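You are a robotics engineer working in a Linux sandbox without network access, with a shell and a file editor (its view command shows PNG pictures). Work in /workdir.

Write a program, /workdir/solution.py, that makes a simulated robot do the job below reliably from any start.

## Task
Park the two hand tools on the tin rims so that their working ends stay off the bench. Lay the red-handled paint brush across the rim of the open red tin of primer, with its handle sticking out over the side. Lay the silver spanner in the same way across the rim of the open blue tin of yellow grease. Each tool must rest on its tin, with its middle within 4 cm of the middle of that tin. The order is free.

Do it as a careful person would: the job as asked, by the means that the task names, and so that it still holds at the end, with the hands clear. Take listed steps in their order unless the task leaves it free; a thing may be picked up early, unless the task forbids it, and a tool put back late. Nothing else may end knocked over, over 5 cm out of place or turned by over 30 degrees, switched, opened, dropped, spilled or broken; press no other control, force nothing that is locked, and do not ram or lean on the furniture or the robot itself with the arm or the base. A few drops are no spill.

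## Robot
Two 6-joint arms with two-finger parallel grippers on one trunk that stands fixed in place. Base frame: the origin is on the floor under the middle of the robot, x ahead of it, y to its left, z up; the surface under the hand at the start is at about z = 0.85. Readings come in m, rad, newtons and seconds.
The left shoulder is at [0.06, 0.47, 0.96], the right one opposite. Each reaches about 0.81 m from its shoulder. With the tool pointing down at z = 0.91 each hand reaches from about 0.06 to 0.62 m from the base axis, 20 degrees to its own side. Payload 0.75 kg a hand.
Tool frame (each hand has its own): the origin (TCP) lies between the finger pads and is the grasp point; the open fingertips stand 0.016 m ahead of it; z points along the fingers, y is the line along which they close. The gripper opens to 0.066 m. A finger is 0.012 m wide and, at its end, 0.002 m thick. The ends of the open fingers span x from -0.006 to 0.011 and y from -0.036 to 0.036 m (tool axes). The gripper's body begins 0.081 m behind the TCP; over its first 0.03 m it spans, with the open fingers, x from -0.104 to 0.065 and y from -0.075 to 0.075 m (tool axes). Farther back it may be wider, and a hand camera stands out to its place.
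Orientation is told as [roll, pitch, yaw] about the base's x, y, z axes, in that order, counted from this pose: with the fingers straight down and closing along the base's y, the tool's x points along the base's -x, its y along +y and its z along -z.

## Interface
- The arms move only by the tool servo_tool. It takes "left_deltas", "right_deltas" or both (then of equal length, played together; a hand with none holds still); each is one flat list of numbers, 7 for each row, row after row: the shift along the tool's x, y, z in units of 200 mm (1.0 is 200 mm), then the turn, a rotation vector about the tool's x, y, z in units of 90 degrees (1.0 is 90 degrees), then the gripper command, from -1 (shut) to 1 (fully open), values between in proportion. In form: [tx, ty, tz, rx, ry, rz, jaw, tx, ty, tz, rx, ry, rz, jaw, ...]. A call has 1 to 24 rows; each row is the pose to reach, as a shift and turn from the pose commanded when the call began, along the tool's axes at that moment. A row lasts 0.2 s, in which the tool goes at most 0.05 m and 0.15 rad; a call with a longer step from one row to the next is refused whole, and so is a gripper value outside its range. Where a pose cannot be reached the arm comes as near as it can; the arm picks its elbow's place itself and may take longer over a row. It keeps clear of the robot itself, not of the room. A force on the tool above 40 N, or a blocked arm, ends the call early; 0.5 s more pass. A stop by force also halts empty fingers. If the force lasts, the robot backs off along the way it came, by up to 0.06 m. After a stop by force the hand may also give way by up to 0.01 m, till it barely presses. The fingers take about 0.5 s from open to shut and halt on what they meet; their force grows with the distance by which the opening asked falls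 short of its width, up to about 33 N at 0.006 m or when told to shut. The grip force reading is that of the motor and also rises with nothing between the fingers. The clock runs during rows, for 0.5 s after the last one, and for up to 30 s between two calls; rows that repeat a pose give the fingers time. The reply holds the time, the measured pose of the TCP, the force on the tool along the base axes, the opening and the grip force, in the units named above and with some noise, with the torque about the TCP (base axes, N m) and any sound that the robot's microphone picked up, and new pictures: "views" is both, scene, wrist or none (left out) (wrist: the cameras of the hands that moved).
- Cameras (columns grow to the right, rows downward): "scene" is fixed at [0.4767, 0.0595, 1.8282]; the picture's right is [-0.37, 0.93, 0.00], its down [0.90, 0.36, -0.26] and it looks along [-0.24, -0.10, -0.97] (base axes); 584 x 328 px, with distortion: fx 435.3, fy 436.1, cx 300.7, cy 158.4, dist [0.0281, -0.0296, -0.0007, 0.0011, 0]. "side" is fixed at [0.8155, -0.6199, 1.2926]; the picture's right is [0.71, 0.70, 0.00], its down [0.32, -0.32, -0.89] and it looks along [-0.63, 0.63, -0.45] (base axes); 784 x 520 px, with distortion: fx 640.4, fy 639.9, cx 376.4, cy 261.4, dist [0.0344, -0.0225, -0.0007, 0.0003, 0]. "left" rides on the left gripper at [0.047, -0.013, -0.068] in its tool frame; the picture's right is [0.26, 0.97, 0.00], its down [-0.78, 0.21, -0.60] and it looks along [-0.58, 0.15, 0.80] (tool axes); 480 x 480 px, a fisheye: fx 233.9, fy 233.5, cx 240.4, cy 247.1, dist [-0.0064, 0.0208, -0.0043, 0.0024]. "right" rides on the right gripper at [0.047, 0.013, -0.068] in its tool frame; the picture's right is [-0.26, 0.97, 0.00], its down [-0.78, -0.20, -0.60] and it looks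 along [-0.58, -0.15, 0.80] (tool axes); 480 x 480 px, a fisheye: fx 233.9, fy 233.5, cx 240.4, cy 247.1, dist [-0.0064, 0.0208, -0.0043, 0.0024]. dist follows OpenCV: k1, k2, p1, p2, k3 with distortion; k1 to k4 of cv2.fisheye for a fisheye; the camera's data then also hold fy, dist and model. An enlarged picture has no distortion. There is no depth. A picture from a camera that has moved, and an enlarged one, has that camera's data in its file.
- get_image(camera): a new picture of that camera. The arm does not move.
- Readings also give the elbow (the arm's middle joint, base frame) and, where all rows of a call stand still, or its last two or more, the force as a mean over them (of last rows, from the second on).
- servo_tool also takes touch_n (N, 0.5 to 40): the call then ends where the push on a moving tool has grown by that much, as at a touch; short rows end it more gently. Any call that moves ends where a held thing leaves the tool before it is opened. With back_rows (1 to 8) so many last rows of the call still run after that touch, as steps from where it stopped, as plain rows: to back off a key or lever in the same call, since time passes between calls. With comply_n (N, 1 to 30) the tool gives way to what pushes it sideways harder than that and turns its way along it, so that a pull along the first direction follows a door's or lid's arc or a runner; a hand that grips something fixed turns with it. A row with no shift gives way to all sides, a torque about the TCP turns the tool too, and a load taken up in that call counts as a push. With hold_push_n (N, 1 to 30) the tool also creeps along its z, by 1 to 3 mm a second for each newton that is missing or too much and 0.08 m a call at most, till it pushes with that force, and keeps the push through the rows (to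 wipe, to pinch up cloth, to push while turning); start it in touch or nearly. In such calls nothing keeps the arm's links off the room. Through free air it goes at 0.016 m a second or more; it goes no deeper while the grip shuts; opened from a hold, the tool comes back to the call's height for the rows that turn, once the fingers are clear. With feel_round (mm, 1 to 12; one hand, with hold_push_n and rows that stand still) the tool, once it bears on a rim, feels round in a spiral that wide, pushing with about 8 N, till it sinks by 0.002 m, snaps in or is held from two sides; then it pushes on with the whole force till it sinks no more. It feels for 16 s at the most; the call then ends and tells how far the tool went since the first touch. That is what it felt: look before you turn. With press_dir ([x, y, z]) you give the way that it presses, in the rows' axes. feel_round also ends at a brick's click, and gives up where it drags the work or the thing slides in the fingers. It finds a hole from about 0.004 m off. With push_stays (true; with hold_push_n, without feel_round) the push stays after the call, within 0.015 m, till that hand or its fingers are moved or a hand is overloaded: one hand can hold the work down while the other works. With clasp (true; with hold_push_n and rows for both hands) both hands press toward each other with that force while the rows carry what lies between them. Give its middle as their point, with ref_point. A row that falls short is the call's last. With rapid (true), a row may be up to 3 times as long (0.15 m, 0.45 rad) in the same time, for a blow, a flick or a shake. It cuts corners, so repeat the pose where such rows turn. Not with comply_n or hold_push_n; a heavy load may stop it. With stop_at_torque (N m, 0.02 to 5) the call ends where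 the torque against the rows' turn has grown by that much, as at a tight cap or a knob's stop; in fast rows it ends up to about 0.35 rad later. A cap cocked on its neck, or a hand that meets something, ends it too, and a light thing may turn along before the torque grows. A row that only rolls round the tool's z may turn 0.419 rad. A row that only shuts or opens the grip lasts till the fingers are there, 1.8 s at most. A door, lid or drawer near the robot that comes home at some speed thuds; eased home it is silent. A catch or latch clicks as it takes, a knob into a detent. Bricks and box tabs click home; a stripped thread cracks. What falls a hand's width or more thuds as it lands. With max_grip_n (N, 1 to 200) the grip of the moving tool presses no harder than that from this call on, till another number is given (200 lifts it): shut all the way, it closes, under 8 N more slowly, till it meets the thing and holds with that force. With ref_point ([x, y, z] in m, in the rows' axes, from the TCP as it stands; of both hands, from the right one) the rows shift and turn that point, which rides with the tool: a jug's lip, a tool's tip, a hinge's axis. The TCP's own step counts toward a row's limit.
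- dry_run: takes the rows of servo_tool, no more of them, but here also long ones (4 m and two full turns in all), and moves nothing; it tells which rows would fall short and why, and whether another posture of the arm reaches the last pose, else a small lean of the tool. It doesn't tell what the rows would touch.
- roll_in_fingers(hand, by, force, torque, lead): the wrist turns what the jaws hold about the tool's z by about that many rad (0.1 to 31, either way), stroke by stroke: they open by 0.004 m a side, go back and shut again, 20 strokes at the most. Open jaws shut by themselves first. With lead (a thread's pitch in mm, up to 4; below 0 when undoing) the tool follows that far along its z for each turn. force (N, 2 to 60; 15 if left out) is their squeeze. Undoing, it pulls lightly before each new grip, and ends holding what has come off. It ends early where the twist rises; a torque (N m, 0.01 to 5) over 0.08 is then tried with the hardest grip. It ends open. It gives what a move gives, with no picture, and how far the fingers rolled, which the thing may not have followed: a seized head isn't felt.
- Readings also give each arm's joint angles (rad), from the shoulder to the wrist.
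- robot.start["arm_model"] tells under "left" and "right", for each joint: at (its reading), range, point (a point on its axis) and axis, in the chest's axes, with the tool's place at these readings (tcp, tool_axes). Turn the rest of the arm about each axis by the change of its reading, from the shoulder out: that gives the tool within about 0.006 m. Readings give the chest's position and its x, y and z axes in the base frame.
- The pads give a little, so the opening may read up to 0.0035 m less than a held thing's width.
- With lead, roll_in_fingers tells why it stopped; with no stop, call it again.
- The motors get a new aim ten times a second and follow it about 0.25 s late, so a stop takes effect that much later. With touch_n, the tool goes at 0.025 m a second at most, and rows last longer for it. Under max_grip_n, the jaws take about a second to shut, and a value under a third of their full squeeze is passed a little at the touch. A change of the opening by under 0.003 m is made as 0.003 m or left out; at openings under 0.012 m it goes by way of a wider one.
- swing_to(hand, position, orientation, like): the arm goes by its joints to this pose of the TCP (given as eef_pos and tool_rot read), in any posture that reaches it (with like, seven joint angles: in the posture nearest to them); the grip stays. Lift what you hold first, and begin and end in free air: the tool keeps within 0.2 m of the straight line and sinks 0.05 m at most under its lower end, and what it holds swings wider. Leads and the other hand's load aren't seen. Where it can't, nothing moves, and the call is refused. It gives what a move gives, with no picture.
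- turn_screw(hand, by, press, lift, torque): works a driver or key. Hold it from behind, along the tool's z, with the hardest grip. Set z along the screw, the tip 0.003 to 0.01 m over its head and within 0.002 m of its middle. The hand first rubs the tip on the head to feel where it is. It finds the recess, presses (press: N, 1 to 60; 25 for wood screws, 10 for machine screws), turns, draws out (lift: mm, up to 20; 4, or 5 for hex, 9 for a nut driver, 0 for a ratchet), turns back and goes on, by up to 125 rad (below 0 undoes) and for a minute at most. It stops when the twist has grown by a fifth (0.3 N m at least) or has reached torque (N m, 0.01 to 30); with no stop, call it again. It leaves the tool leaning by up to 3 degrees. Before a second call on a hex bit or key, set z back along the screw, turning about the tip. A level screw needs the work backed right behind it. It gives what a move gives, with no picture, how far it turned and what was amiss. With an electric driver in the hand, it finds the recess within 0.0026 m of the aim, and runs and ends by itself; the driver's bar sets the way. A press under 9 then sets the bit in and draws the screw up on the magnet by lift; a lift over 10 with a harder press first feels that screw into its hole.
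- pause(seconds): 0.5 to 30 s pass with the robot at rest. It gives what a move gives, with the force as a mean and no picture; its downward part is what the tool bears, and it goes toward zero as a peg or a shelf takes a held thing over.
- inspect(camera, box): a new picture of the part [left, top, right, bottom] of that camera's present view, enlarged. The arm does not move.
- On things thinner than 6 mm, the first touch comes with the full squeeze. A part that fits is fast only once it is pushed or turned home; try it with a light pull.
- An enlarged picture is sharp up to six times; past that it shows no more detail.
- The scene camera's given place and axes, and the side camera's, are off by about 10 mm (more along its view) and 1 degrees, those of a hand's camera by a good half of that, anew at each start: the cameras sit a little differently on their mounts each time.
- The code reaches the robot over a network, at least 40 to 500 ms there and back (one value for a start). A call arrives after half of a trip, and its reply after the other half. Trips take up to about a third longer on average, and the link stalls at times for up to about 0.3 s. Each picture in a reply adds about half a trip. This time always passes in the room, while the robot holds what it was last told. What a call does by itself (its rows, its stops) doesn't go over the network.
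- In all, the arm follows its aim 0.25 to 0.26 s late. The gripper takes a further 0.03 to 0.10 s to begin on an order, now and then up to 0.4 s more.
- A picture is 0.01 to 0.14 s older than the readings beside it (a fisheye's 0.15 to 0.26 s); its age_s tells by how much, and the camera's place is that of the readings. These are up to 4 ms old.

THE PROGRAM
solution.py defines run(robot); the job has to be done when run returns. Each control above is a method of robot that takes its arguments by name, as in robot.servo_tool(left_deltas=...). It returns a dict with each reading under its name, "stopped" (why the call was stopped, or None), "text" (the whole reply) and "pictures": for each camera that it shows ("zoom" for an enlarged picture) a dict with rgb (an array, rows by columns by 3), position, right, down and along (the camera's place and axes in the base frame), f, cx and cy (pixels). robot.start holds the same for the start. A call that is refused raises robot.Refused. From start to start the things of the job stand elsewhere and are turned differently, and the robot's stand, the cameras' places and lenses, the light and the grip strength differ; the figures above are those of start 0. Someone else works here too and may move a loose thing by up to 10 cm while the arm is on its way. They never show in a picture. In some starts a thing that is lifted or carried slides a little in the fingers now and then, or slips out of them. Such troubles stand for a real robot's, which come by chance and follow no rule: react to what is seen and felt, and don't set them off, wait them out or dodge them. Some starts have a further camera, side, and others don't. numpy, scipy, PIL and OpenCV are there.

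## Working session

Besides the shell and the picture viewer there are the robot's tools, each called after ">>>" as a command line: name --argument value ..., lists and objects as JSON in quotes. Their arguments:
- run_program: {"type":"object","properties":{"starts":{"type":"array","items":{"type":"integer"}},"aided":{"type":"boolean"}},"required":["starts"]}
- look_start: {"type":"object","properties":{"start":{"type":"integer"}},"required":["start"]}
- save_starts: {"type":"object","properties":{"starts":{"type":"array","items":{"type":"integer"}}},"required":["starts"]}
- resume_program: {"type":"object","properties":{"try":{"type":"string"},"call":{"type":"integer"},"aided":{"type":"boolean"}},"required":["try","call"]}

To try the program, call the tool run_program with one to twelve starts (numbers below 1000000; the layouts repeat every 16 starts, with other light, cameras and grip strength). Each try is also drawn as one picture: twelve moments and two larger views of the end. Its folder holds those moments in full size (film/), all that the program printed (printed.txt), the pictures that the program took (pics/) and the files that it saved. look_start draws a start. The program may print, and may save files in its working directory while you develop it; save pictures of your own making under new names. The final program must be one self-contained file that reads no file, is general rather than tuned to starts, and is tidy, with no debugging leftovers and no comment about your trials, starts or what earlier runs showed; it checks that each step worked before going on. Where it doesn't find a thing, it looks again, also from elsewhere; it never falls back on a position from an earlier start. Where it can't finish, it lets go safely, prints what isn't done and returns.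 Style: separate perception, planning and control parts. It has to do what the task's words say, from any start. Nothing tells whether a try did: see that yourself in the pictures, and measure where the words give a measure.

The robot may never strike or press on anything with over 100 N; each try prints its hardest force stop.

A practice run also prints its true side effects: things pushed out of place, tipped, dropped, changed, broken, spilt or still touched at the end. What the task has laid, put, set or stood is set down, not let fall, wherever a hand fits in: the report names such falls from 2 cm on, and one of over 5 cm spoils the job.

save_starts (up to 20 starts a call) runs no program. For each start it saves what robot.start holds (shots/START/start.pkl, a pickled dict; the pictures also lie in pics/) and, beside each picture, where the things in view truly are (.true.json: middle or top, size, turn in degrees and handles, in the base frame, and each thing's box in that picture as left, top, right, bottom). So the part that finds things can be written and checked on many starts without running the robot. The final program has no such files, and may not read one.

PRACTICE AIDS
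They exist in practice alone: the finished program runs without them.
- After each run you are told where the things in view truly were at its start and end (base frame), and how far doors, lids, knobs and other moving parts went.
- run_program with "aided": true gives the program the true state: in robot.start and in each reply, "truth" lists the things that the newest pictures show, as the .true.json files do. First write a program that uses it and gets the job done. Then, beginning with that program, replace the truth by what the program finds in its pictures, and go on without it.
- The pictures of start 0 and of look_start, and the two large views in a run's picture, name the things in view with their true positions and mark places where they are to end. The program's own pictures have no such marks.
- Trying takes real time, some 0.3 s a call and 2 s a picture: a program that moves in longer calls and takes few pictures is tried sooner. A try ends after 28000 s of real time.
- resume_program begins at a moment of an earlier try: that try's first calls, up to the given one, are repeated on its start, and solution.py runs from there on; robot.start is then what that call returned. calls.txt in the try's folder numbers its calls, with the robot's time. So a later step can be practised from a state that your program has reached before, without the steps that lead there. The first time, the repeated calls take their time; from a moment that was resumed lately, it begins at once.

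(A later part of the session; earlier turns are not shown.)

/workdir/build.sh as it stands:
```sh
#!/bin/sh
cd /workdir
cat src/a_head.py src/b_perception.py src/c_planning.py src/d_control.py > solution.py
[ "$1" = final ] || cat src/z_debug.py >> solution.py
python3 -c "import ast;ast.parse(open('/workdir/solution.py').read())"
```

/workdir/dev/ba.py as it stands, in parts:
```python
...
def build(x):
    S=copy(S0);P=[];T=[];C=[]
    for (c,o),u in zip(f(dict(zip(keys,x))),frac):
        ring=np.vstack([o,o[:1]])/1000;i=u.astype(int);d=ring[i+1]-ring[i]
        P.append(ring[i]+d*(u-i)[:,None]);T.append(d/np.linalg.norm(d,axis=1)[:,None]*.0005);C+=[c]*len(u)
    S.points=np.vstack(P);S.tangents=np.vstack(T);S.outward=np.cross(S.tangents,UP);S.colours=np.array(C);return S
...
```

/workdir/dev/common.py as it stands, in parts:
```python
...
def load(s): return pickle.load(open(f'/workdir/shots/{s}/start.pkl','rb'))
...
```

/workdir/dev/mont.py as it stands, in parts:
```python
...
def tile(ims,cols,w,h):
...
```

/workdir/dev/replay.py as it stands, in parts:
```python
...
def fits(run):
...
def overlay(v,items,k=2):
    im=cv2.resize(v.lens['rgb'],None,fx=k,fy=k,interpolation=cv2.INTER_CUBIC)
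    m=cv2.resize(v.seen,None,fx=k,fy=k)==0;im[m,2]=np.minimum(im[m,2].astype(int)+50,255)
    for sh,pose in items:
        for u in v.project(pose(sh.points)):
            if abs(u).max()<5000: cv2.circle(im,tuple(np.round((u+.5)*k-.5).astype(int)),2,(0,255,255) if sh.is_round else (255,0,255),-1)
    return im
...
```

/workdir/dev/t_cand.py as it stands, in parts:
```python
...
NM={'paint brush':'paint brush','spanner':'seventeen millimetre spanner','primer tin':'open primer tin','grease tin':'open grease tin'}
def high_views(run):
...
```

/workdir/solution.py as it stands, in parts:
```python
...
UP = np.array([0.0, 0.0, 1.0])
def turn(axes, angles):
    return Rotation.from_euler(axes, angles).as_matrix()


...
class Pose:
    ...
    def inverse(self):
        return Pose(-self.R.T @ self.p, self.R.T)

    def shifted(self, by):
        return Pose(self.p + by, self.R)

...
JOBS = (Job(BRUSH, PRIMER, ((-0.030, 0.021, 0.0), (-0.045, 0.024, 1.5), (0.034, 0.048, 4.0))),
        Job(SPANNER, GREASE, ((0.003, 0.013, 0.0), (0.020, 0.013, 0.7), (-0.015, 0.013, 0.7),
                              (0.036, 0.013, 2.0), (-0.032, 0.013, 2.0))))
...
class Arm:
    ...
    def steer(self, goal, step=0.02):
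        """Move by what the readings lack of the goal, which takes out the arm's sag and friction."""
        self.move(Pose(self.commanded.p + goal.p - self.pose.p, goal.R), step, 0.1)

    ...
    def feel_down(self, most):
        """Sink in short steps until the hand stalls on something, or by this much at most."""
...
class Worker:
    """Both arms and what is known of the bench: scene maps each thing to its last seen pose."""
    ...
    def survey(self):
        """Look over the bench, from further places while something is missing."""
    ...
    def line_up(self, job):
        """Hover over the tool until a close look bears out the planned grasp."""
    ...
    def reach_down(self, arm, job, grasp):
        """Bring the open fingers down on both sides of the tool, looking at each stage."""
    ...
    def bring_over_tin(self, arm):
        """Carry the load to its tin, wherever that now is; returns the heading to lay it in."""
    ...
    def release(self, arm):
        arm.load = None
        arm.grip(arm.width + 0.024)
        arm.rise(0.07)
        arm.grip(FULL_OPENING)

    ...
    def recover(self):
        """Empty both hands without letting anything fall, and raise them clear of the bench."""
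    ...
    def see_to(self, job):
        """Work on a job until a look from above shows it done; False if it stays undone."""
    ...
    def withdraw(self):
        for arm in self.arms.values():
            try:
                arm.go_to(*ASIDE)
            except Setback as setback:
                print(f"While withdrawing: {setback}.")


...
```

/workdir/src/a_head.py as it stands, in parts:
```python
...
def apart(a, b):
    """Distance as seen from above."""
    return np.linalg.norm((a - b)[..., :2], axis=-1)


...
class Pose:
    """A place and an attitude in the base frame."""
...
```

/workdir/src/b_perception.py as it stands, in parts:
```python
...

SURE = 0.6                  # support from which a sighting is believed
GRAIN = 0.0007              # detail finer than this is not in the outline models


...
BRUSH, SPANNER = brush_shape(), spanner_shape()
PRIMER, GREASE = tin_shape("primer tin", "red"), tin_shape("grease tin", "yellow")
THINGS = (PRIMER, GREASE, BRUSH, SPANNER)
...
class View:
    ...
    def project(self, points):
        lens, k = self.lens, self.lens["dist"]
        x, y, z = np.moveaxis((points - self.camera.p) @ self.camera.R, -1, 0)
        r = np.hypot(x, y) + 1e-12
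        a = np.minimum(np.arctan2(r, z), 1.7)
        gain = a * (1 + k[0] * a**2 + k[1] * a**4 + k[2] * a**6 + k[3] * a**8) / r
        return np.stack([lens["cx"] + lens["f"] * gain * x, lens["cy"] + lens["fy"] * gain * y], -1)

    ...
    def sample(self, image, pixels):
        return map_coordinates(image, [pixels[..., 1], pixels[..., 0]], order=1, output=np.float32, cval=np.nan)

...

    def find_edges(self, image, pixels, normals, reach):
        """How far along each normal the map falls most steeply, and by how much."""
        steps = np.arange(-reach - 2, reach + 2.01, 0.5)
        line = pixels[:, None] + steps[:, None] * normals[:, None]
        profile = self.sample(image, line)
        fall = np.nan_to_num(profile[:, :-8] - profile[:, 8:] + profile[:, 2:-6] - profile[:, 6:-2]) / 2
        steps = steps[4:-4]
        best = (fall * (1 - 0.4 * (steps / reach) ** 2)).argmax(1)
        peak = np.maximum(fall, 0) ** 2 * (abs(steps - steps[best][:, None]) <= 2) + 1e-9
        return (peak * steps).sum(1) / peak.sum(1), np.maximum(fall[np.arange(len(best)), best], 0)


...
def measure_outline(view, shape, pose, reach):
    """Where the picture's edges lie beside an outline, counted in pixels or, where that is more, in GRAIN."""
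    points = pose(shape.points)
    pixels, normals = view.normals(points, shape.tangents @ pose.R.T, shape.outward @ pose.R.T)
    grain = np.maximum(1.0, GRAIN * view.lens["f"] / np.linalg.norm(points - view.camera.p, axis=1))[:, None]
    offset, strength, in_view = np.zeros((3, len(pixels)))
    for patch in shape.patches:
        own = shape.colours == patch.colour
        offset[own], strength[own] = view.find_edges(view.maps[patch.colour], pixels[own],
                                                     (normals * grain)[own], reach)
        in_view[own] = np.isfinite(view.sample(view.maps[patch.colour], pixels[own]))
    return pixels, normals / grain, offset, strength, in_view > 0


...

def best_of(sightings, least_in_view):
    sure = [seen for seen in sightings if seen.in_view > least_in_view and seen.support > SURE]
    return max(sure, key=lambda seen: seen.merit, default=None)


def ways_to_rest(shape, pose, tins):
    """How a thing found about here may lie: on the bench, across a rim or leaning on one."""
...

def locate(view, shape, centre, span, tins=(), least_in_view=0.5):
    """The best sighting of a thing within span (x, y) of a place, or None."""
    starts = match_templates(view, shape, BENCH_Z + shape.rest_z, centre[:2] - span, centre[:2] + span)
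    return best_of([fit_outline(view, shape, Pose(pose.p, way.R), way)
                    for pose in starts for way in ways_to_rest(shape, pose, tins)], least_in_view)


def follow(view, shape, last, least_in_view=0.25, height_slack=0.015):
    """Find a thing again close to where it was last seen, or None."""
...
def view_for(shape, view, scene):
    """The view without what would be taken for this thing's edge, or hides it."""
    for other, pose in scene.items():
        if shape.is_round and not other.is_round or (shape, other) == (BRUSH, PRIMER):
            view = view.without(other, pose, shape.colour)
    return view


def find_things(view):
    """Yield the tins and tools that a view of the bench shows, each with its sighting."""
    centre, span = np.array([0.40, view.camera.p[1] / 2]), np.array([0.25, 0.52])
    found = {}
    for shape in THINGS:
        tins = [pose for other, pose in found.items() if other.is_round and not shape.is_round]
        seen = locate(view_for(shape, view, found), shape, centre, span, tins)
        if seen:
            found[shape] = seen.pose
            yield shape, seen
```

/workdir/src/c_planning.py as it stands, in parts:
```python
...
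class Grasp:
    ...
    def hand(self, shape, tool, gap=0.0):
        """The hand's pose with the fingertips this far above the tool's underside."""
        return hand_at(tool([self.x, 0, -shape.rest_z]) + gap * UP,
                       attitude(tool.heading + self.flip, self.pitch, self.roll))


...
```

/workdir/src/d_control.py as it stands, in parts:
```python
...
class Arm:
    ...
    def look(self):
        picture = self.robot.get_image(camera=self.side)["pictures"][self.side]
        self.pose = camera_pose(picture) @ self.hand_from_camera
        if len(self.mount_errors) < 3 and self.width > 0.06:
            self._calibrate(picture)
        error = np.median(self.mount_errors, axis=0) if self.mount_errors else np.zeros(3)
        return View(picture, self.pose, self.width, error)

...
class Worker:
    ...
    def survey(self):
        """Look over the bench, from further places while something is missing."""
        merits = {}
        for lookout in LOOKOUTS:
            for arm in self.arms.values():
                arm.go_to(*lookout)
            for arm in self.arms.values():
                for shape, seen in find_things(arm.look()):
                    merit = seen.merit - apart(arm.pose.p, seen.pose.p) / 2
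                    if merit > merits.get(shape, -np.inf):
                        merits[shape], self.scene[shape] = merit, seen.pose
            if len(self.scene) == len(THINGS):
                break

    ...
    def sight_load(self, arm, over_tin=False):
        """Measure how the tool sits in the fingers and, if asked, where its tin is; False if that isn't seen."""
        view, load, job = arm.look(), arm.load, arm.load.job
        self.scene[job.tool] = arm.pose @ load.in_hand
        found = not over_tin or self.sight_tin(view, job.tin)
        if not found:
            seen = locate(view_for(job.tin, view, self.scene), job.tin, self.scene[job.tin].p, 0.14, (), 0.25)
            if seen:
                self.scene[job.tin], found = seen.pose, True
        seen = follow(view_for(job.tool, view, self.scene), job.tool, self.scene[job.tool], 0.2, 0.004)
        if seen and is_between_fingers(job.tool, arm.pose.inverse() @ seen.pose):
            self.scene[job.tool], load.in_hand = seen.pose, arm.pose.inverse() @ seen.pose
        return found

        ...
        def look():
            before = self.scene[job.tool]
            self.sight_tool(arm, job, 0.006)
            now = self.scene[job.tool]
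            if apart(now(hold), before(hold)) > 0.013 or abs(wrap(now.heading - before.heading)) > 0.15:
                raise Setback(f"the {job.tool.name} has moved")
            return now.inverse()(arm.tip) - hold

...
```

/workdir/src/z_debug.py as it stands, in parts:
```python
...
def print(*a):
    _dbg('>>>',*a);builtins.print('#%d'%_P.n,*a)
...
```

View /workdir/dev/v.png

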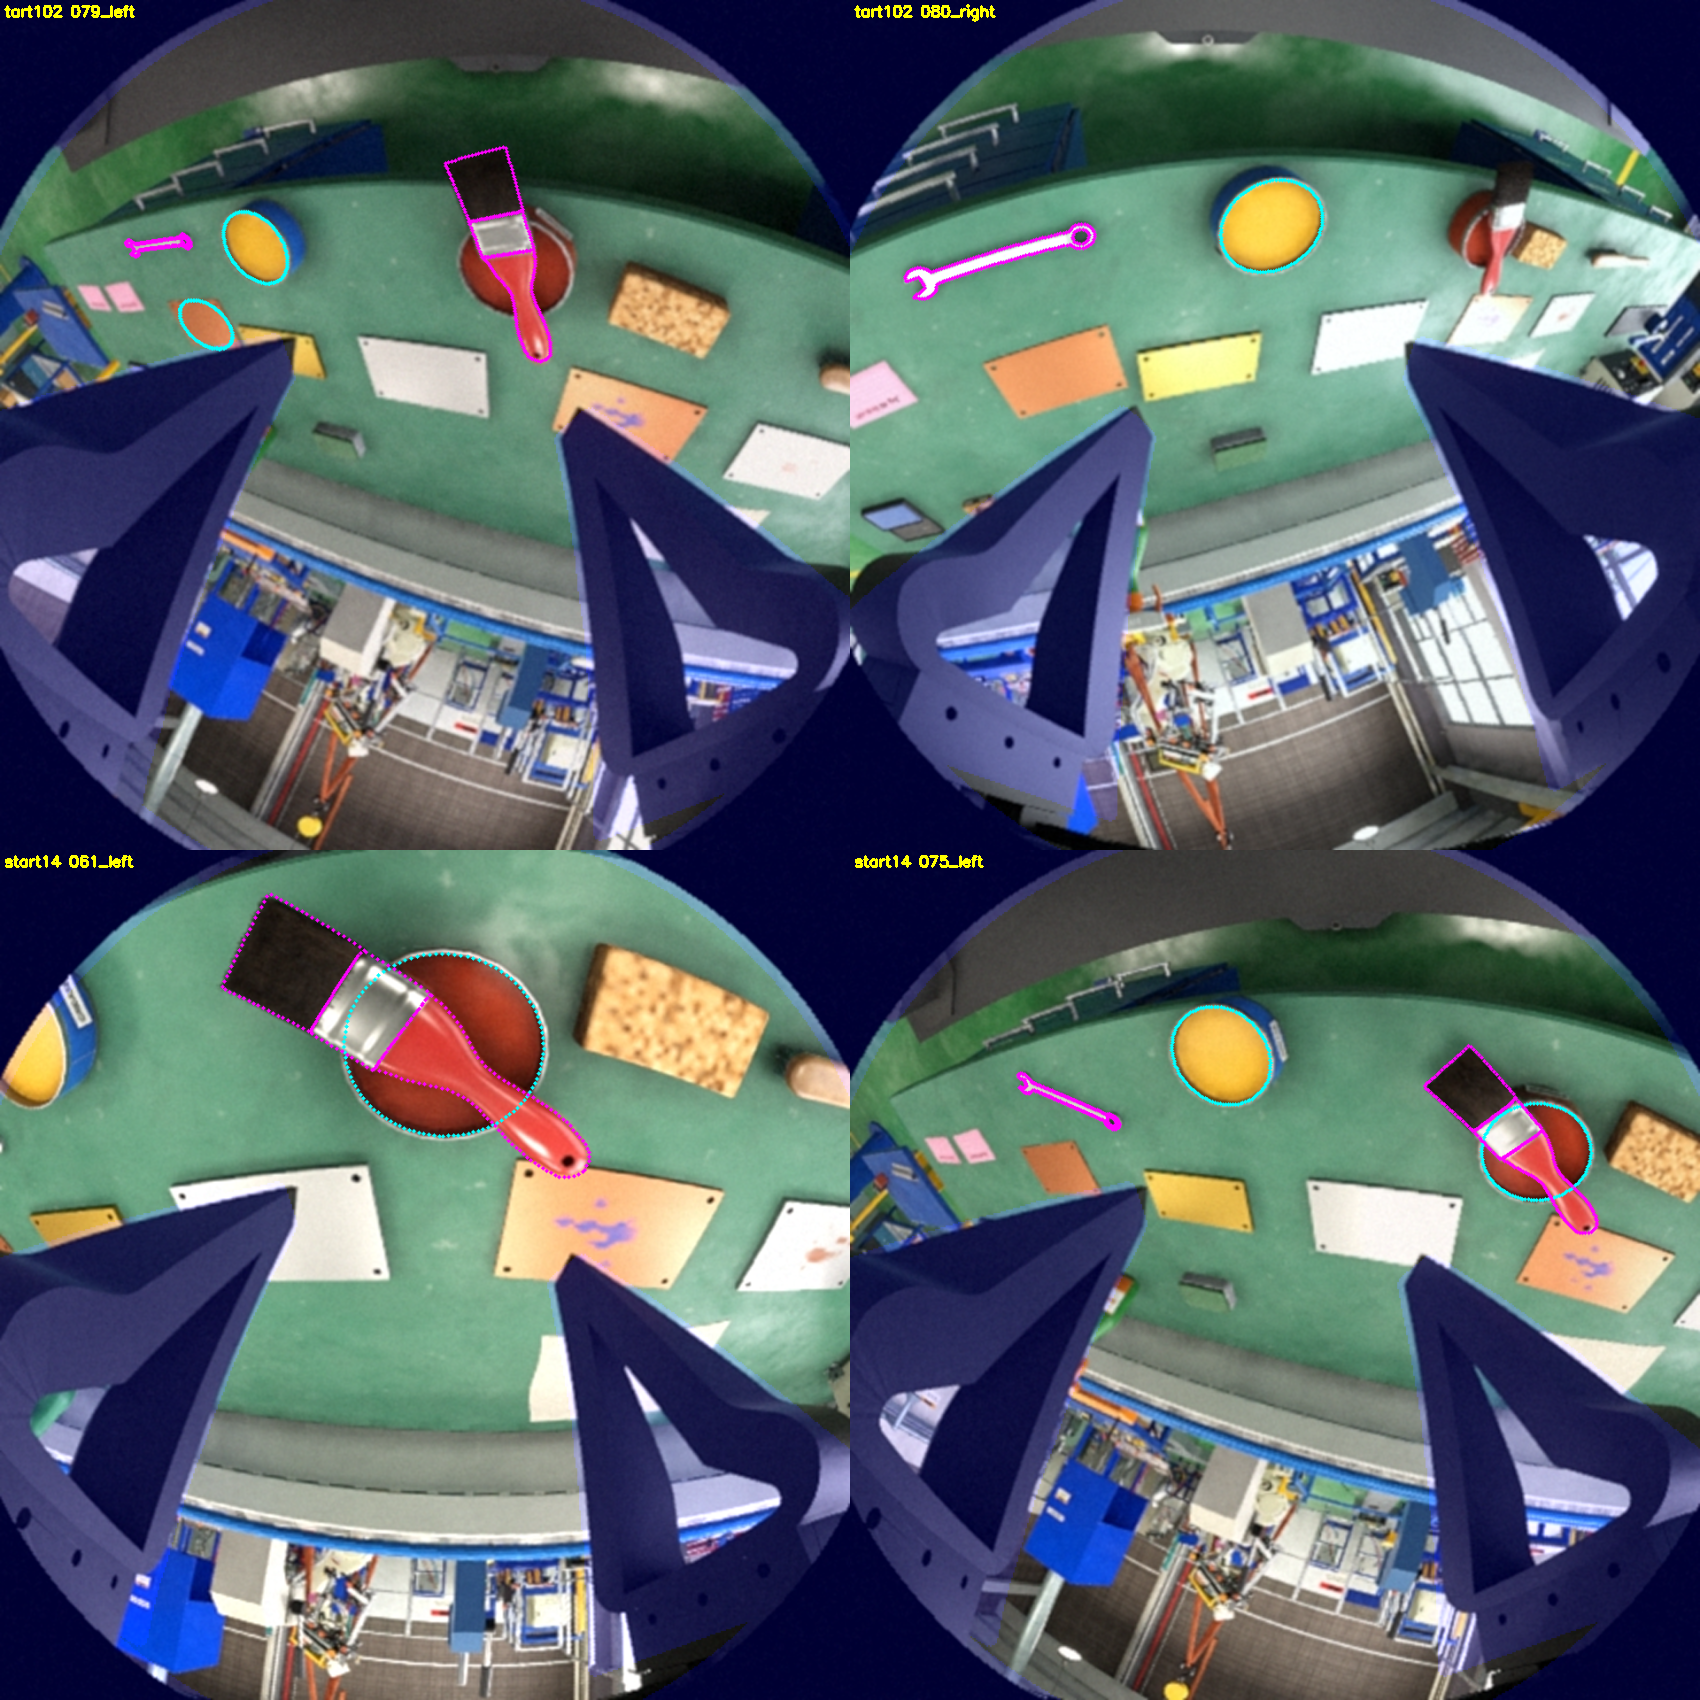

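```bash
cd /workdir && python3 - <<'E'
def sub(f,a,b):
    s=open(f).read();assert s.count(a)==1,(f,a,s.count(a));open(f,'w').write(s.replace(a,b))
P,L,C='src/b_perception.py','src/c_planning.py','src/d_control.py'
sub(P,'''SURE = 0.6                  # support from which a sighting is believed
''','''SURE = 0.6                  # support from which a sighting is believed
SURE_OF_TIN = 0.8           # more for a tin in a new place, since any blob of its colour fits a circle in part
''')
sub(P,'''def best_of(sightings, least_in_view):
    sure = [seen for seen in sightings if seen.in_view > least_in_view and seen.support > SURE]
''','''def best_of(sightings, least_in_view, least_support=SURE):
    sure = [seen for seen in sightings if seen.in_view > least_in_view and seen.support > least_support]
''')
sub(P,'''def locate(view, shape, centre, span, tins=(), least_in_view=0.5):''','''def locate(view, shape, centre, span, tins=(), least_in_view=0.5, least_support=SURE):''')
sub(P,'''for way in ways_to_rest(shape, pose, tins)], least_in_view)''','''for way in ways_to_rest(shape, pose, tins)], least_in_view, least_support)''')
s=open(P).read();a=s.index('def find_things')
s=s[:a]+'''def find_things(view):
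    """Sightings of the tins and tools that a view of the bench shows."""
    centre, span = np.array([0.40, view.camera.p[1]]), np.array([0.25, 0.38])
    found = {}
    # A tool may hide part of a tin, so the tins are only guessed at first, and settled once the tools are known.
    for shape, least_support in ((PRIMER, 0.45), (GREASE, 0.45), (BRUSH, SURE), (SPANNER, SURE),
                                 (PRIMER, SURE_OF_TIN), (GREASE, SURE_OF_TIN)):
        found.pop(shape, None)
        scene = {other: seen.pose for other, seen in found.items()}
        tins = [pose for other, pose in scene.items() if other.is_round and not shape.is_round]
        seen = locate(view_for(shape, view, scene), shape, centre, span, tins, least_support=least_support)
        if seen:
            found[shape] = seen
    return found

'''
open(P,'w').write(s)
sub(C,'in find_things(arm.look()):','in find_things(arm.look()).items():')
sub(C,'''            seen = locate(view_for(job.tin, view, self.scene), job.tin, self.scene[job.tin].p, 0.14, (), 0.25)
''','''            seen = locate(view_for(job.tin, view, self.scene), job.tin, self.scene[job.tin].p, 0.14,
                          least_in_view=0.25, least_support=SURE_OF_TIN)
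''')
E
./build.sh
sed -n '/-- bring_over_tin/,/-- release/p' runs/009_start101/dbg.txt | grep -v "n2 cmd" | head -32 | cut -c1-160
cat > dev/t_find.py <<'E'
import sys,time; sys.path.insert(0,'/workdir/dev')
from t_cand import *
for run in sys.argv[1:]:
    for n,side,v,T in high_views('/workdir/runs/'+run):
        f=find_things(v);out=[]
        for sh in THINGS:
            c=np.array(T[NM[sh.name]]['centre']);d=abs(c[1]-v.camera.p[1]);s=f.get(sh)
            if s is None:
                if d<.33: out.append('%s MISSED(d%.2f)'%(sh.name[-7:],d))
            elif apart(s.pose.p,c)>.04 or s.support<.85: out.append('%s e%.0f s%.2f v%.2f d%.2f'%(sh.name[-7:],1000*apart(s.pose.p,c),s.support,s.in_view,d))
        print(run,n,side,' | '.join(out),flush=True)
E
(timeout 570 python3 dev/t_find.py $(ls runs | grep -E "^009") 005_start2 005_start15 > /tmp/f1.txt &
timeout 570 python3 dev/t_find.py 005_start1 007_start{4,11,12,13} >/tmp/f2.txt; wait); cat /tmp/f1.txt /tmp/f2.txt | wc -l;  cat /tmp/f1.txt /tmp/f2.txt | awk 'NF>3'
```

```text
-- bring_over_tin
 #29 t48 l n6 cmd [322.   97.1 933.9] [0 0 0] lag [ -2.1   2.2 -16.8] F [ -1   1 -10] w21.8 g21  
 #30 t49 l n3 cmd [322.   97.1 952.9] [0 0 0] lag [ -1.6   1.5 -16.2] F [  0   1 -11] w21.5 g21  
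   031_left fol t brush: p [348  98 929] h-1 sl-3.8 s0.79 v0.62 tip@[-28.    0.1  -1.6] rel2 | true [347  95 926] y-1 t5 
 #32 t53 l n9 cmd [323.4 244.7 934.5] [11 -6 -1] lag [-0.5 -1.6 -6.7] F [ 12 -11  -1] w21.5 g21  
   033_left fol mer tin: p [333 295 888] h0 sl3.5 s1.00 v0.30 tip@[ -8.1 -50.9  26.5] | true [329 285 870] y159 t0 
   033_left fol t brush: p [350 248 922] h10 sl1.2 s0.79 v0.52 tip@[-27.8   0.   -1.2] rel4 | true [351 245 919] y10 t0 
 #34 t56 l n4 cmd [308.2 290.6 934.9] [11 -8  1] lag [-0.3 -2.1 -4.5] F [ 12 -11   0] w21.5 g21  
   035_left fol mer tin: p [333 291 891] h-2 sl3.2 s0.97 v0.32 tip@[-23.   -1.2  25.2] | true [329 285 870] y159 t0 
   035_left fol t brush: p [336 293 926] h10 sl2.9 s0.74 v0.51 tip@[-28.1   0.2  -1.1] rel4 | true [336 291 922] y10 t2 
-- lower_onto_tin
   037_left fol mer tin: p [333 290 891] h-2 sl3.0 s0.97 v0.32 tip@[-21.4  -2.3  24.5] | true [329 285 870] y159 t0 
   037_left fol t brush: p [336 292 923] h10 sl-0.4 s0.61 v0.48 tip@[-25.9   0.3  -0.7] rel8 | true [338 289 918] y10 t3 
-- feel_down
   056_left fol mer tin: p [333 289 891] h-1 sl2.2 s1.00 v0.29 tip@[-22.8  -2.3   2. ] | true [329 285 870] y159 t0 
   056_left fol t brush: p [338 292 901] h10 sl0.8 s0.79 v0.44 tip@[-28.4  -0.2  -0.6] rel7 | true [337 290 898] y10 t1 
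-- -> True
-- release
-- bring_over_tin
 #85 t119 r n7 cmd [ 333.3 -351.5  943.7] [96  0  0] lag [-3.   0.2 -8.7] F [  0   0 -12] w13.4 g20  
   087_right fol spanner: p [ 330 -350  929] h-85 sl-5.9 s0.95 v0.66 tip@[ 1.8 -0.2  3.8] rel6 | true [ 331 -355  931] y-81 t4 
 #88 t124 r n15 cmd [315.1 -82.2 941.5] [120  -4   1] lag [-0.3 -2.5  2.1] F [-10 -15  -4] w13.4 g22  
   089_right fol ase tin: p [310 -53 891] h-10 sl-4.7 s0.77 v0.47 tip@[  7.2 -25.9  39.8] | true [311 -60 870] y-66 t0 
   089_right fol spanner: p [314 -83 928] h-61 sl-10.3 s0.87 v0.66 tip@[ 1.5 -0.3  4.1] rel6 | true [317 -88 928] y-57 t7 
-- lower_onto_tin
 #90 t125 r n3 cmd [309.9 -52.6 931. ] [120  -1  -1] lag [-0.2 -1.8  1.5] F [-10 -17  -5] w13.4 g21  
   091_right fol ase tin: p [308 -54 891] h-12 sl-3.5 s0.98 v0.58 tip@[ 1.2  1.8 25.3] | true [311 -60 870] y-66 t0 
   091_right fol spanner: p [310 -53 917] h-60 sl-7.6 s0.91 v0.66 tip@[ 1.6 -0.3  4.2] rel6 | true [313 -58 917] y-57 t5 
-- feel_down
   111_right fol ase tin: p [307 -54 892] h-12 sl-1.5 s1.00 v0.57 tip@[3.1 2.6 0.2] | true [311 -60 870] y-66 t0 
   111_right fol spanner: p [311 -51 892] h-60 sl-3.9 s0.95 v0.63 tip@[ 0.8 -0.4  4.8] rel3 | true [313 -57 893] y-57 t0 
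-- -> True
96
009_start101 4 right t brush e1 s0.83 v1.00 d0.35
005_start2 56 left mer tin MISSED(d0.03)
005_start2 105 left mer tin MISSED(d0.04)
005_start2 116 left mer tin MISSED(d0.03) | t brush e17 s0.83 v0.67 d0.03 | spanner e20 s0.83 v0.85 d0.28
005_start15 3 left spanner e12 s0.66 v0.51 d0.35
005_start15 54 left mer tin MISSED(d0.13)
005_start15 58 left ase tin MISSED(d0.25)
005_start15 59 right spanner MISSED(d0.24)
005_start15 85 left mer tin MISSED(d0.13)
005_start15 112 left mer tin MISSED(d0.13)
005_start15 142 left mer tin MISSED(d0.13)
005_start15 191 left mer tin MISSED(d0.13)
005_start1 224 left ase tin MISSED(d0.32) | spanner MISSED(d0.32)
007_start4 4 right ase tin MISSED(d0.24)
007_start4 36 right ase tin MISSED(d0.24)
007_start4 51 left spanner e40 s1.00 v0.54 d0.36
007_start4 52 right ase tin MISSED(d0.24)
007_start4 84 right ase tin MISSED(d0.24)
007_start4 142 right ase tin MISSED(d0.24) | spanner MISSED(d0.24)
007_start4 199 right ase tin MISSED(d0.24) | spanner MISSED(d0.25)
007_start11 3 left ase tin MISSED(d0.33)
007_start12 4 right t brush MISSED(d0.30)
007_start12 20 right t brush MISSED(d0.26)
007_start12 62 left spanner e23 s0.82 v0.93 d0.29
007_start12 63 right t brush MISSED(d0.25)
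007_start13 4 right t brush e49 s0.89 v0.69 d0.37
```

```bash
cd /workdir && cat > /tmp/t.py <<'E'
import sys; sys.path.insert(0,'/workdir/dev')
from t_cand import *
ims=[]
for run,ns in(('005_start2',(56,)),('005_start15',(54,))):
  for n,side,v,T in high_views('/workdir/runs/'+run):
    if n not in ns: continue
    f=find_things(v);sc={k:s.pose for k,s in f.items()}
    print(run,n,{k.name:(s.pose.p*1000,round(s.support,2)) for k,s in f.items()},T['open primer tin']['centre'])
    w=view_for(PRIMER,v,sc)
    s=locate(w,PRIMER,np.array(T['open primer tin']['centre']),.1,least_in_view=0,least_support=0)
    print(s.pose.p*1000,s.support,s.in_view)
    c=v.project(s.pose.p).astype(int);sl=(slice(max(c[1]-70,0),c[1]+70),slice(max(c[0]-70,0),c[0]+70))
    o=overlay(v,[(PRIMER,s.pose)],4)[sl[0].start*4:sl[0].stop*4,sl[1].start*4:sl[1].stop*4]
    m=w.maps['red'][sl];m=np.dstack([np.nan_to_num(m,nan=0),np.nan_to_num(m,nan=0),np.nan_to_num(m,nan=.6)])
    ims+=[(run,cv2.resize(v.lens['rgb'][sl],None,fx=4,fy=4,interpolation=cv2.INTER_CUBIC)),('fit',o),('red',cv2.resize(np.uint8(m*255),None,fx=4,fy=4,interpolation=cv2.INTER_NEAREST))]
cv2.imwrite('/workdir/dev/v.png',tile(ims,3,450,450)[...,::-1])
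E
python3 /tmp/t.py
```

```text
005_start2 56 {'paint brush': (array([421. , 185.2, 909.8]), np.float64(0.88)), 'grease tin': (array([389.7, -76.3, 897.1]), np.float64(1.0))} [0.423, 0.195, 0.87]
[402.3 183.9 900.6] 0.7027027027027027 0.6727272727272727
005_start15 54 {'paint brush': (array([388.2, 352.7, 916.8]), np.float64(0.91)), 'grease tin': (array([329.4, 115.5, 891.2]), np.float64(1.0))} [0.369, 0.356, 0.87]
[370.6 343.9 906.6] 0.7671232876712328 0.6636363636363637
```

View /workdir/dev/v.png

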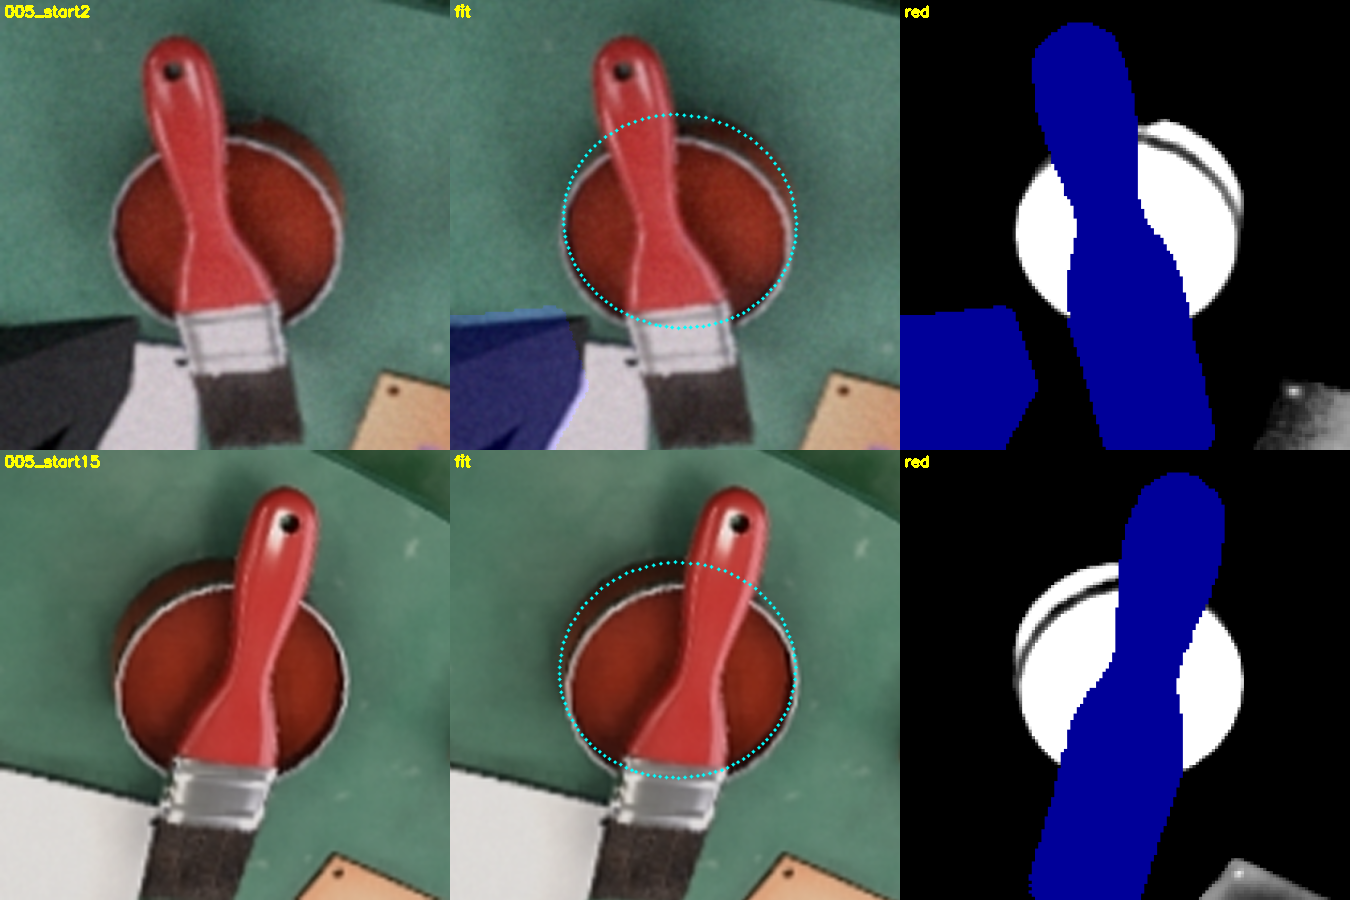

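```bash
cd /workdir && python3 - <<'E'
def sub(f,a,b):
    s=open(f).read();assert s.count(a)==1,(f,a,s.count(a));open(f,'w').write(s.replace(a,b))
P='src/b_perception.py'
sub(P,'''    def find_edges(self, image, pixels, normals, reach):
        """How far along each normal the map falls most steeply, and by how much."""
''','''    def find_edges(self, image, pixels, normals, reach, innermost=False):
        """How far along each normal the map falls most steeply, or else first, and by how much."""
''')
sub(P,'''        profile = self.sample(image, line)
''','''        profile = self.sample(image, line)
        if innermost:
            profile = np.minimum(profile, np.fmin.accumulate(profile, axis=1))
''')
sub(P,'''(normals * grain)[own], reach)''','''(normals * grain)[own], reach, innermost=shape.is_round)''')
E
./build.sh; awk 'length>120' src/[abcd]*.py; python3 /tmp/t.py
cat > dev/t_tinfit.py <<'E'
import sys; sys.path.insert(0,'/workdir/dev')
from replay import *
rows=[]
for run in sys.argv[1:]:
    scene={}
    F=list(fits('/workdir/runs/'+run))
    for i,(tag,sh,s,v,t) in enumerate(F):
        if not sh.is_round or s is None or v.hand.p[2]>1.09: continue
        same={sh2:Pose(s2[0],s2[1]) for tag2,sh2,s2,_,_ in F if tag2==tag and s2 is not None}
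        old=Pose(s[0],s[1]);w=view_for(sh,v,same)
        start=Pose(old.p+np.random.RandomState(i).normal(0,.005,3),np.eye(3))
        n=follow(w,sh,start,.2)
        if n is None: print(run,tag,sh.name,'LOST',round(s[2],2),round(s[3],2));continue
        d=(n.pose.p-old.p)*1000;rows.append([sh is PRIMER,np.hypot(*d[:2]),d[2],s[2],n.support])
        if np.linalg.norm(d)>6 or n.support<s[2]-.12: print(run,tag,sh.name,d,round(s[2],2),round(n.support,2),round(n.in_view,2))
A=np.array(rows);np.set_printoptions(precision=2)
for k in(0,1): print(k,(A[:,0]==k).sum(),'\n',np.percentile(A[A[:,0]==k][:,1:],[0,5,50,95,100],axis=0))
E
(timeout 500 python3 dev/t_tinfit.py $(ls runs | grep -E "^009") > /tmp/f1.txt & timeout 500 python3 dev/t_tinfit.py 007_start{3,4,5,8,11,12,13} > /tmp/f2.txt; wait); cat /tmp/f1.txt /tmp/f2.txt
```

```text
005_start2 56 {'paint brush': (array([421. , 185.2, 909.8]), np.float64(0.88)), 'primer tin': (array([417.2, 181.6, 889.4]), np.float64(0.99)), 'grease tin': (array([389.7, -76.3, 897.1]), np.float64(1.0))} [0.423, 0.195, 0.87]
[417.2 181.6 889.4] 0.9863013698630136 0.6636363636363637
005_start15 54 {'paint brush': (array([388.2, 352.7, 916.8]), np.float64(0.91)), 'primer tin': (array([381.9, 353.4, 897. ]), np.float64(1.0)), 'grease tin': (array([329.4, 115.5, 891.2]), np.float64(1.0))} [0.369, 0.356, 0.87]
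[381.9 353.4 897. ] 1.0 0.6636363636363637
009_start101 012_left primer tin [ 4.3 43.6  2.5] 0.63 0.83 0.21
009_start101 012_left grease tin [ 1.9 -6.1 -3.7] 0.66 0.66 0.45
009_start101 014_left grease tin [  7.3 -21.2 -13.3] 0.68 0.64 0.35
009_start101 033_left primer tin [ 0.3 -5.   4.7] 1.0 1.0 0.28
009_start105 012_left primer tin [-2.  -4.7  5.2] 1.0 0.96 0.21
009_start105 073_left grease tin [ 1.4 -6.3 -4.6] 0.92 0.95 0.37
009_start105 114_left primer tin [-0.  0. -2.] 0.97 0.73 0.58
0 49 
 [[  0.01 -13.29   0.66   0.64]
 [  0.04  -3.66   0.81   0.86]
 [  0.2   -0.05   0.99   0.99]
 [  5.31   0.42   1.     1.  ]
 [ 22.39   0.49   1.     1.  ]]
1 55 
 [[ 0.02 -3.53  0.63  0.65]
 [ 0.05 -1.92  0.86  0.83]
 [ 0.21 -0.03  0.99  0.99]
 [ 4.95  2.79  1.    1.  ]
 [43.81  5.21  1.    1.  ]]
007_start3 012_left primer tin [-9.2 -8.4  6.6] 1.0 1.0 0.3
007_start4 014_left primer tin [ -1.3 -10.3   4.2] 0.9 0.89 0.25
007_start4 014_left grease tin [ 3.2 -5.6 -2.5] 1.0 1.0 0.28
007_start4 060_left grease tin [ 1.7 -4.3 -2.1] 0.83 0.64 0.38
007_start4 062_left primer tin [ -0.3 -10.4   4.2] 0.96 0.93 0.25
007_start4 089_right grease tin [-1.4 -5.   3.1] 0.88 0.92 0.23
007_start4 152_left primer tin [-0.4 -8.4  3.7] 1.0 1.0 0.23
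007_start4 154_left primer tin [ 0.1 -8.5  3.4] 1.0 0.96 0.23
007_start5 012_left primer tin [-2.8 -8.   4.3] 0.91 0.91 0.3
007_start5 014_left primer tin [ -4.5 -12.7   5.6] 0.79 0.81 0.25
007_start11 007_left primer tin [ 4.7  6.1 -6.8] 1.0 1.0 0.35
007_start12 026_right grease tin [ 3.   8.7 -4.5] 1.0 1.0 0.45
0 50 
 [[ 0.02 -4.5   0.7   0.64]
 [ 0.03 -2.32  0.85  0.79]
 [ 0.18 -0.01  0.99  0.98]
 [ 4.96  2.47  1.    1.  ]
 [ 9.25  3.35  1.    1.  ]]
1 53 
 [[ 0.02 -6.82  0.79  0.81]
 [ 0.06 -1.42  0.91  0.92]
 [ 0.53  0.02  0.99  1.  ]
 [10.36  4.24  1.    1.  ]
 [13.43  6.61  1.    1.  ]]
```

```bash
cd /workdir && cat > src/z_scen.py <<'E'

# ---- dev scenarios
_run1=_run
def _misplace(w,job,along,across):
    arm,grasp=w.line_up(job);w.reach_down(arm,job,grasp);w.take(arm,job,grasp)
    heading=w.bring_over_tin(arm);load=arm.load
    tin=w.scene[job.tin];R=tin.R@turn('z',heading-tin.heading)
    goal=Pose(tin.p+R@np.array([along,across,job.tool.rest_z]),R)
    arm.steer(goal.shifted(.025*UP)@load.in_hand.inverse());arm.steer(goal.shifted(.012*UP)@load.in_hand.inverse())
    arm.feel_down(.02);w.release(arm)
def _run(robot):
    w=Worker(robot)
    if SCEN[0]=='place':
        w.survey()
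        for job,(a,c) in zip(JOBS,SCEN[1:]):
            for _ in range(4):
                try: _misplace(w,job,a,c);break
                except Setback as e: print('prelude',e);w.recover();w.survey()
        w.scene={};print('PRELUDE DONE')
    if SCEN[0]=='relay':
        w.reaches['right'].full-=SCEN[1]
    if SCEN[0]=='tin':
        take=w.take;offs=dict(zip(JOBS,SCEN[1:]))
        def take2(arm,job,grasp):
            take(arm,job,grasp)
            if job in offs:
                o=np.array([*offs.pop(job),0.]);w.scene[job.tin]=w.scene[job.tin].shifted(o);print('FAKED TIN',o)
        w.take=take2
    done={}
    for job in JOBS*2: done[job]=w.see_to(job)
    w.withdraw();print(list(done.values()))
E
cat > scen.sh <<'E'
#!/bin/sh
cd /workdir; ./build.sh; echo "SCEN=$1" >> solution.py; cat src/z_scen.py >> solution.py
E
chmod +x scen.sh; ./scen.sh "('place',(-0.085,0.0),(0.075,0.0))"
```

```text
(no output)
```

>>> run_program --starts '[0,3,6,13]' --aided true

```text
start 0: the program ran to its end; ended at 416 s after 248 calls; force stops 0; side effects: paint brush on the floor; paint brush lies in primer tin, not on its rim; picture: runs/010_start0/film.png
truly, at the start (base frame, m): paint brush middle [0.403, 0.089, 0.858], turned 0.0 degrees; open primer tin middle [0.384, 0.25, 0.87], turned 62.0 degrees; seventeen millimetre spanner middle [0.389, -0.269, 0.854], turned -137.0 degrees; open grease tin middle [0.355, -0.046, 0.87], turned 121.0 degrees; bronze slide plate middle [0.575, -0.131, 0.854], turned -92.0 degrees; spatter shield middle [0.535, -0.32, 0.851], turned -87.0 degrees; sanding block middle [0.395, 0.409, 0.865], turned -98.0 degrees; bare stop plate middle [0.575, 0.129, 0.854], turned -88.0 degrees; oversprayed earth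 plate middle [0.575, 0.409, 0.852], turned -94.0 degrees
truly, at the end (base frame, m): paint brush middle [0.255, 0.238, 0.008], turned -32.0 degrees; open primer tin middle [0.384, 0.25, 0.87], turned 62.0 degrees; seventeen millimetre spanner middle [0.355, -0.045, 0.892], turned -1.0 degrees; open grease tin middle [0.355, -0.046, 0.87], turned 121.0 degrees; sanding block middle [0.395, 0.409, 0.865], turned -98.0 degrees; job card middle [0.475, -0.58, 0.851], turned -86.0 degrees; spatter shield middle [0.535, -0.32, 0.851], turned -87.0 degrees; wire brush middle [0.395, 0.72, 0.87], turned -86.0 degrees; oversprayed earth plate middle [0.575, 0.409, 0.852], turned -94.0 degrees
truly, parts that move: screws drawer slides from 0 (shut) to 464 (open) mm: 0 at the start, 0 to 0 on the way, 0 at the end
#29 prelude the paint brush slipped out of the fingers
#139 PRELUDE DONE
#155 The paint brush or the primer tin is nowhere to be seen.
#243 The paint brush or the primer tin is nowhere to be seen.
#248 [False, True]

start 3: the program ran to its end; ended at 341 s after 257 calls; force stops 0; side effects: none; picture: runs/010_start3/film.png
truly, at the start (base frame, m): paint brush middle [0.325, 0.101, 0.858], turned -33.0 degrees; open primer tin middle [0.323, 0.273, 0.87], turned 90.0 degrees; seventeen millimetre spanner middle [0.32, -0.392, 0.854], turned 112.0 degrees; open grease tin middle [0.316, -0.168, 0.87], turned 18.0 degrees; bare stop plate middle [0.525, 0.133, 0.854], turned -88.0 degrees; sanding block middle [0.345, 0.413, 0.865], turned -98.0 degrees; spatter shield middle [0.485, -0.32, 0.851], turned -87.0 degrees; bronze slide plate middle [0.525, -0.127, 0.854], turned -92.0 degrees; oversprayed earth plate middle [0.525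, 0.413, 0.852], turned -94.0 degrees
truly, at the end (base frame, m): paint brush middle [0.334, 0.277, 0.898], turned -6.0 degrees; open primer tin middle [0.323, 0.273, 0.87], turned 90.0 degrees; seventeen millimetre spanner middle [0.318, -0.17, 0.892], turned 112.0 degrees; open grease tin middle [0.316, -0.168, 0.87], turned 18.0 degrees; sanding block middle [0.345, 0.413, 0.865], turned -98.0 degrees; job card middle [0.425, -0.58, 0.851], turned -86.0 degrees; spatter shield middle [0.485, -0.32, 0.851], turned -87.0 degrees; oversprayed earth plate middle [0.525, 0.413, 0.852], turned -94.0 degrees; wire brush middle [0.345, 0.72, 0.87], turned -86.0 degrees; rusty foot plate middle [0.525, 0.673, 0.854], turned -87.0 degrees; job card middle [0.425, -0.75, 0.851], turned -93.0 degrees; bare stop plate middle [0.525, 0.133, 0.854], turned -88.0 degrees; bronze slide plate middle [0.525, -0.127, 0.854], turned -92.0 degrees
truly, parts that move: screws drawer slides from 0 (shut) to 464 (open) mm: 0 at the start, 0 to 0 on the way, 0 at the end; bolts drawer slides from 0 (shut) to 464 (open) mm: 0 at the start, 0 to 0 on the way, 0 at the end
#74 prelude the spanner slipped out of the fingers
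#128 PRELUDE DONE
#257 [True, True]

start 6: the program ran to its end; ended at 430 s after 310 calls; force stops 0; side effects: none; picture: runs/010_start6/film.png
truly, at the start (base frame, m): paint brush middle [0.387, 0.045, 0.858], turned -175.0 degrees; open primer tin middle [0.371, 0.199, 0.87], turned -125.0 degrees; seventeen millimetre spanner middle [0.393, -0.465, 0.854], turned -89.0 degrees; open grease tin middle [0.362, -0.117, 0.87], turned 46.0 degrees; bare stop plate middle [0.575, 0.073, 0.854], turned -88.0 degrees; sanding block middle [0.395, 0.353, 0.865], turned -98.0 degrees; oversprayed earth plate middle [0.575, 0.353, 0.852], turned -94.0 degrees; bronze slide plate middle [0.575, -0.187, 0.854], turned -92.0 degrees; spatter shield middle [0.535, -0.37, 0.851], turned -87.0 degrees
truly, at the end (base frame, m): paint brush middle [0.361, 0.198, 0.898], turned 172.0 degrees; open primer tin middle [0.371, 0.199, 0.87], turned -125.0 degrees; seventeen millimetre spanner middle [0.359, -0.113, 0.892], turned -21.0 degrees; open grease tin middle [0.362, -0.117, 0.87], turned 46.0 degrees; sanding block middle [0.395, 0.353, 0.865], turned -98.0 degrees; spatter shield middle [0.535, -0.37, 0.851], turned -87.0 degrees; job card middle [0.475, -0.63, 0.851], turned -86.0 degrees; oversprayed earth plate middle [0.575, 0.353, 0.852], turned -94.0 degrees; rusty foot plate middle [0.575, 0.613, 0.854], turned -87.0 degrees; bronze slide plate middle [0.575, -0.187, 0.854], turned -92.0 degrees
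truly, parts that move: screws drawer slides from 0 (shut) to 464 (open) mm: 0 at the start, 0 to 0 on the way, 0 at the end; bolts drawer slides from 0 (shut) to 464 (open) mm: 0 at the start, 0 to 0 on the way, 0 at the end
#12 prelude the paint brush has moved
#46 prelude the fingers did not get hold of the paint brush
#151 PRELUDE DONE
#310 [True, True]

start 13: the program ran to its end; ended at 399 s after 309 calls; force stops 0; side effects: none; picture: runs/010_start13/film.png
truly, at the start (base frame, m): paint brush middle [0.335, 0.15, 0.858], turned 158.0 degrees; open primer tin middle [0.37, 0.294, 0.87], turned -90.0 degrees; seventeen millimetre spanner middle [0.375, -0.29, 0.854], turned 79.0 degrees; open grease tin middle [0.319, 0.001, 0.87], turned 157.0 degrees; bronze slide plate middle [0.525, -0.111, 0.854], turned -92.0 degrees; bare stop plate middle [0.525, 0.149, 0.854], turned -88.0 degrees; sanding block middle [0.345, 0.429, 0.865], turned -98.0 degrees; spatter shield middle [0.485, -0.32, 0.851], turned -87.0 degrees; oversprayed earth plate middle [0.525, 0.429, 0.852], turned -94.0 degrees
truly, at the end (base frame, m): paint brush middle [0.357, 0.295, 0.898], turned 162.0 degrees; open primer tin middle [0.37, 0.294, 0.87], turned -90.0 degrees; seventeen millimetre spanner middle [0.314, -0.003, 0.892], turned 13.0 degrees; open grease tin middle [0.318, -0.006, 0.87], turned 158.0 degrees; sanding block middle [0.345, 0.429, 0.865], turned -98.0 degrees; job card middle [0.425, -0.58, 0.851], turned -86.0 degrees; spatter shield middle [0.485, -0.32, 0.851], turned -87.0 degrees; oversprayed earth plate middle [0.525, 0.429, 0.852], turned -94.0 degrees; wire brush middle [0.345, 0.72, 0.87], turned -86.0 degrees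; rusty foot plate middle [0.525, 0.689, 0.854], turned -87.0 degrees; bare stop plate middle [0.525, 0.149, 0.854], turned -88.0 degrees; job card middle [0.425, -0.75, 0.851], turned -93.0 degrees
truly, parts that move: screws drawer slides from 0 (shut) to 464 (open) mm: 0 at the start, 0 to 0 on the way, 0 at the end; anti-spatter spray trigger turns from 0 (shut) to 20 (open) degrees: -0 at the start, -0 to -0 on the way, -0 at the end; bolts drawer slides from 0 (shut) to 464 (open) mm: 0 at the start, 0 to 0 on the way, 0 at the end
#12 prelude the paint brush has moved
#44 prelude the paint brush slipped out of the fingers
#121 prelude the spanner slipped out of the fingers
#174 PRELUDE DONE
#309 [True, True]
```

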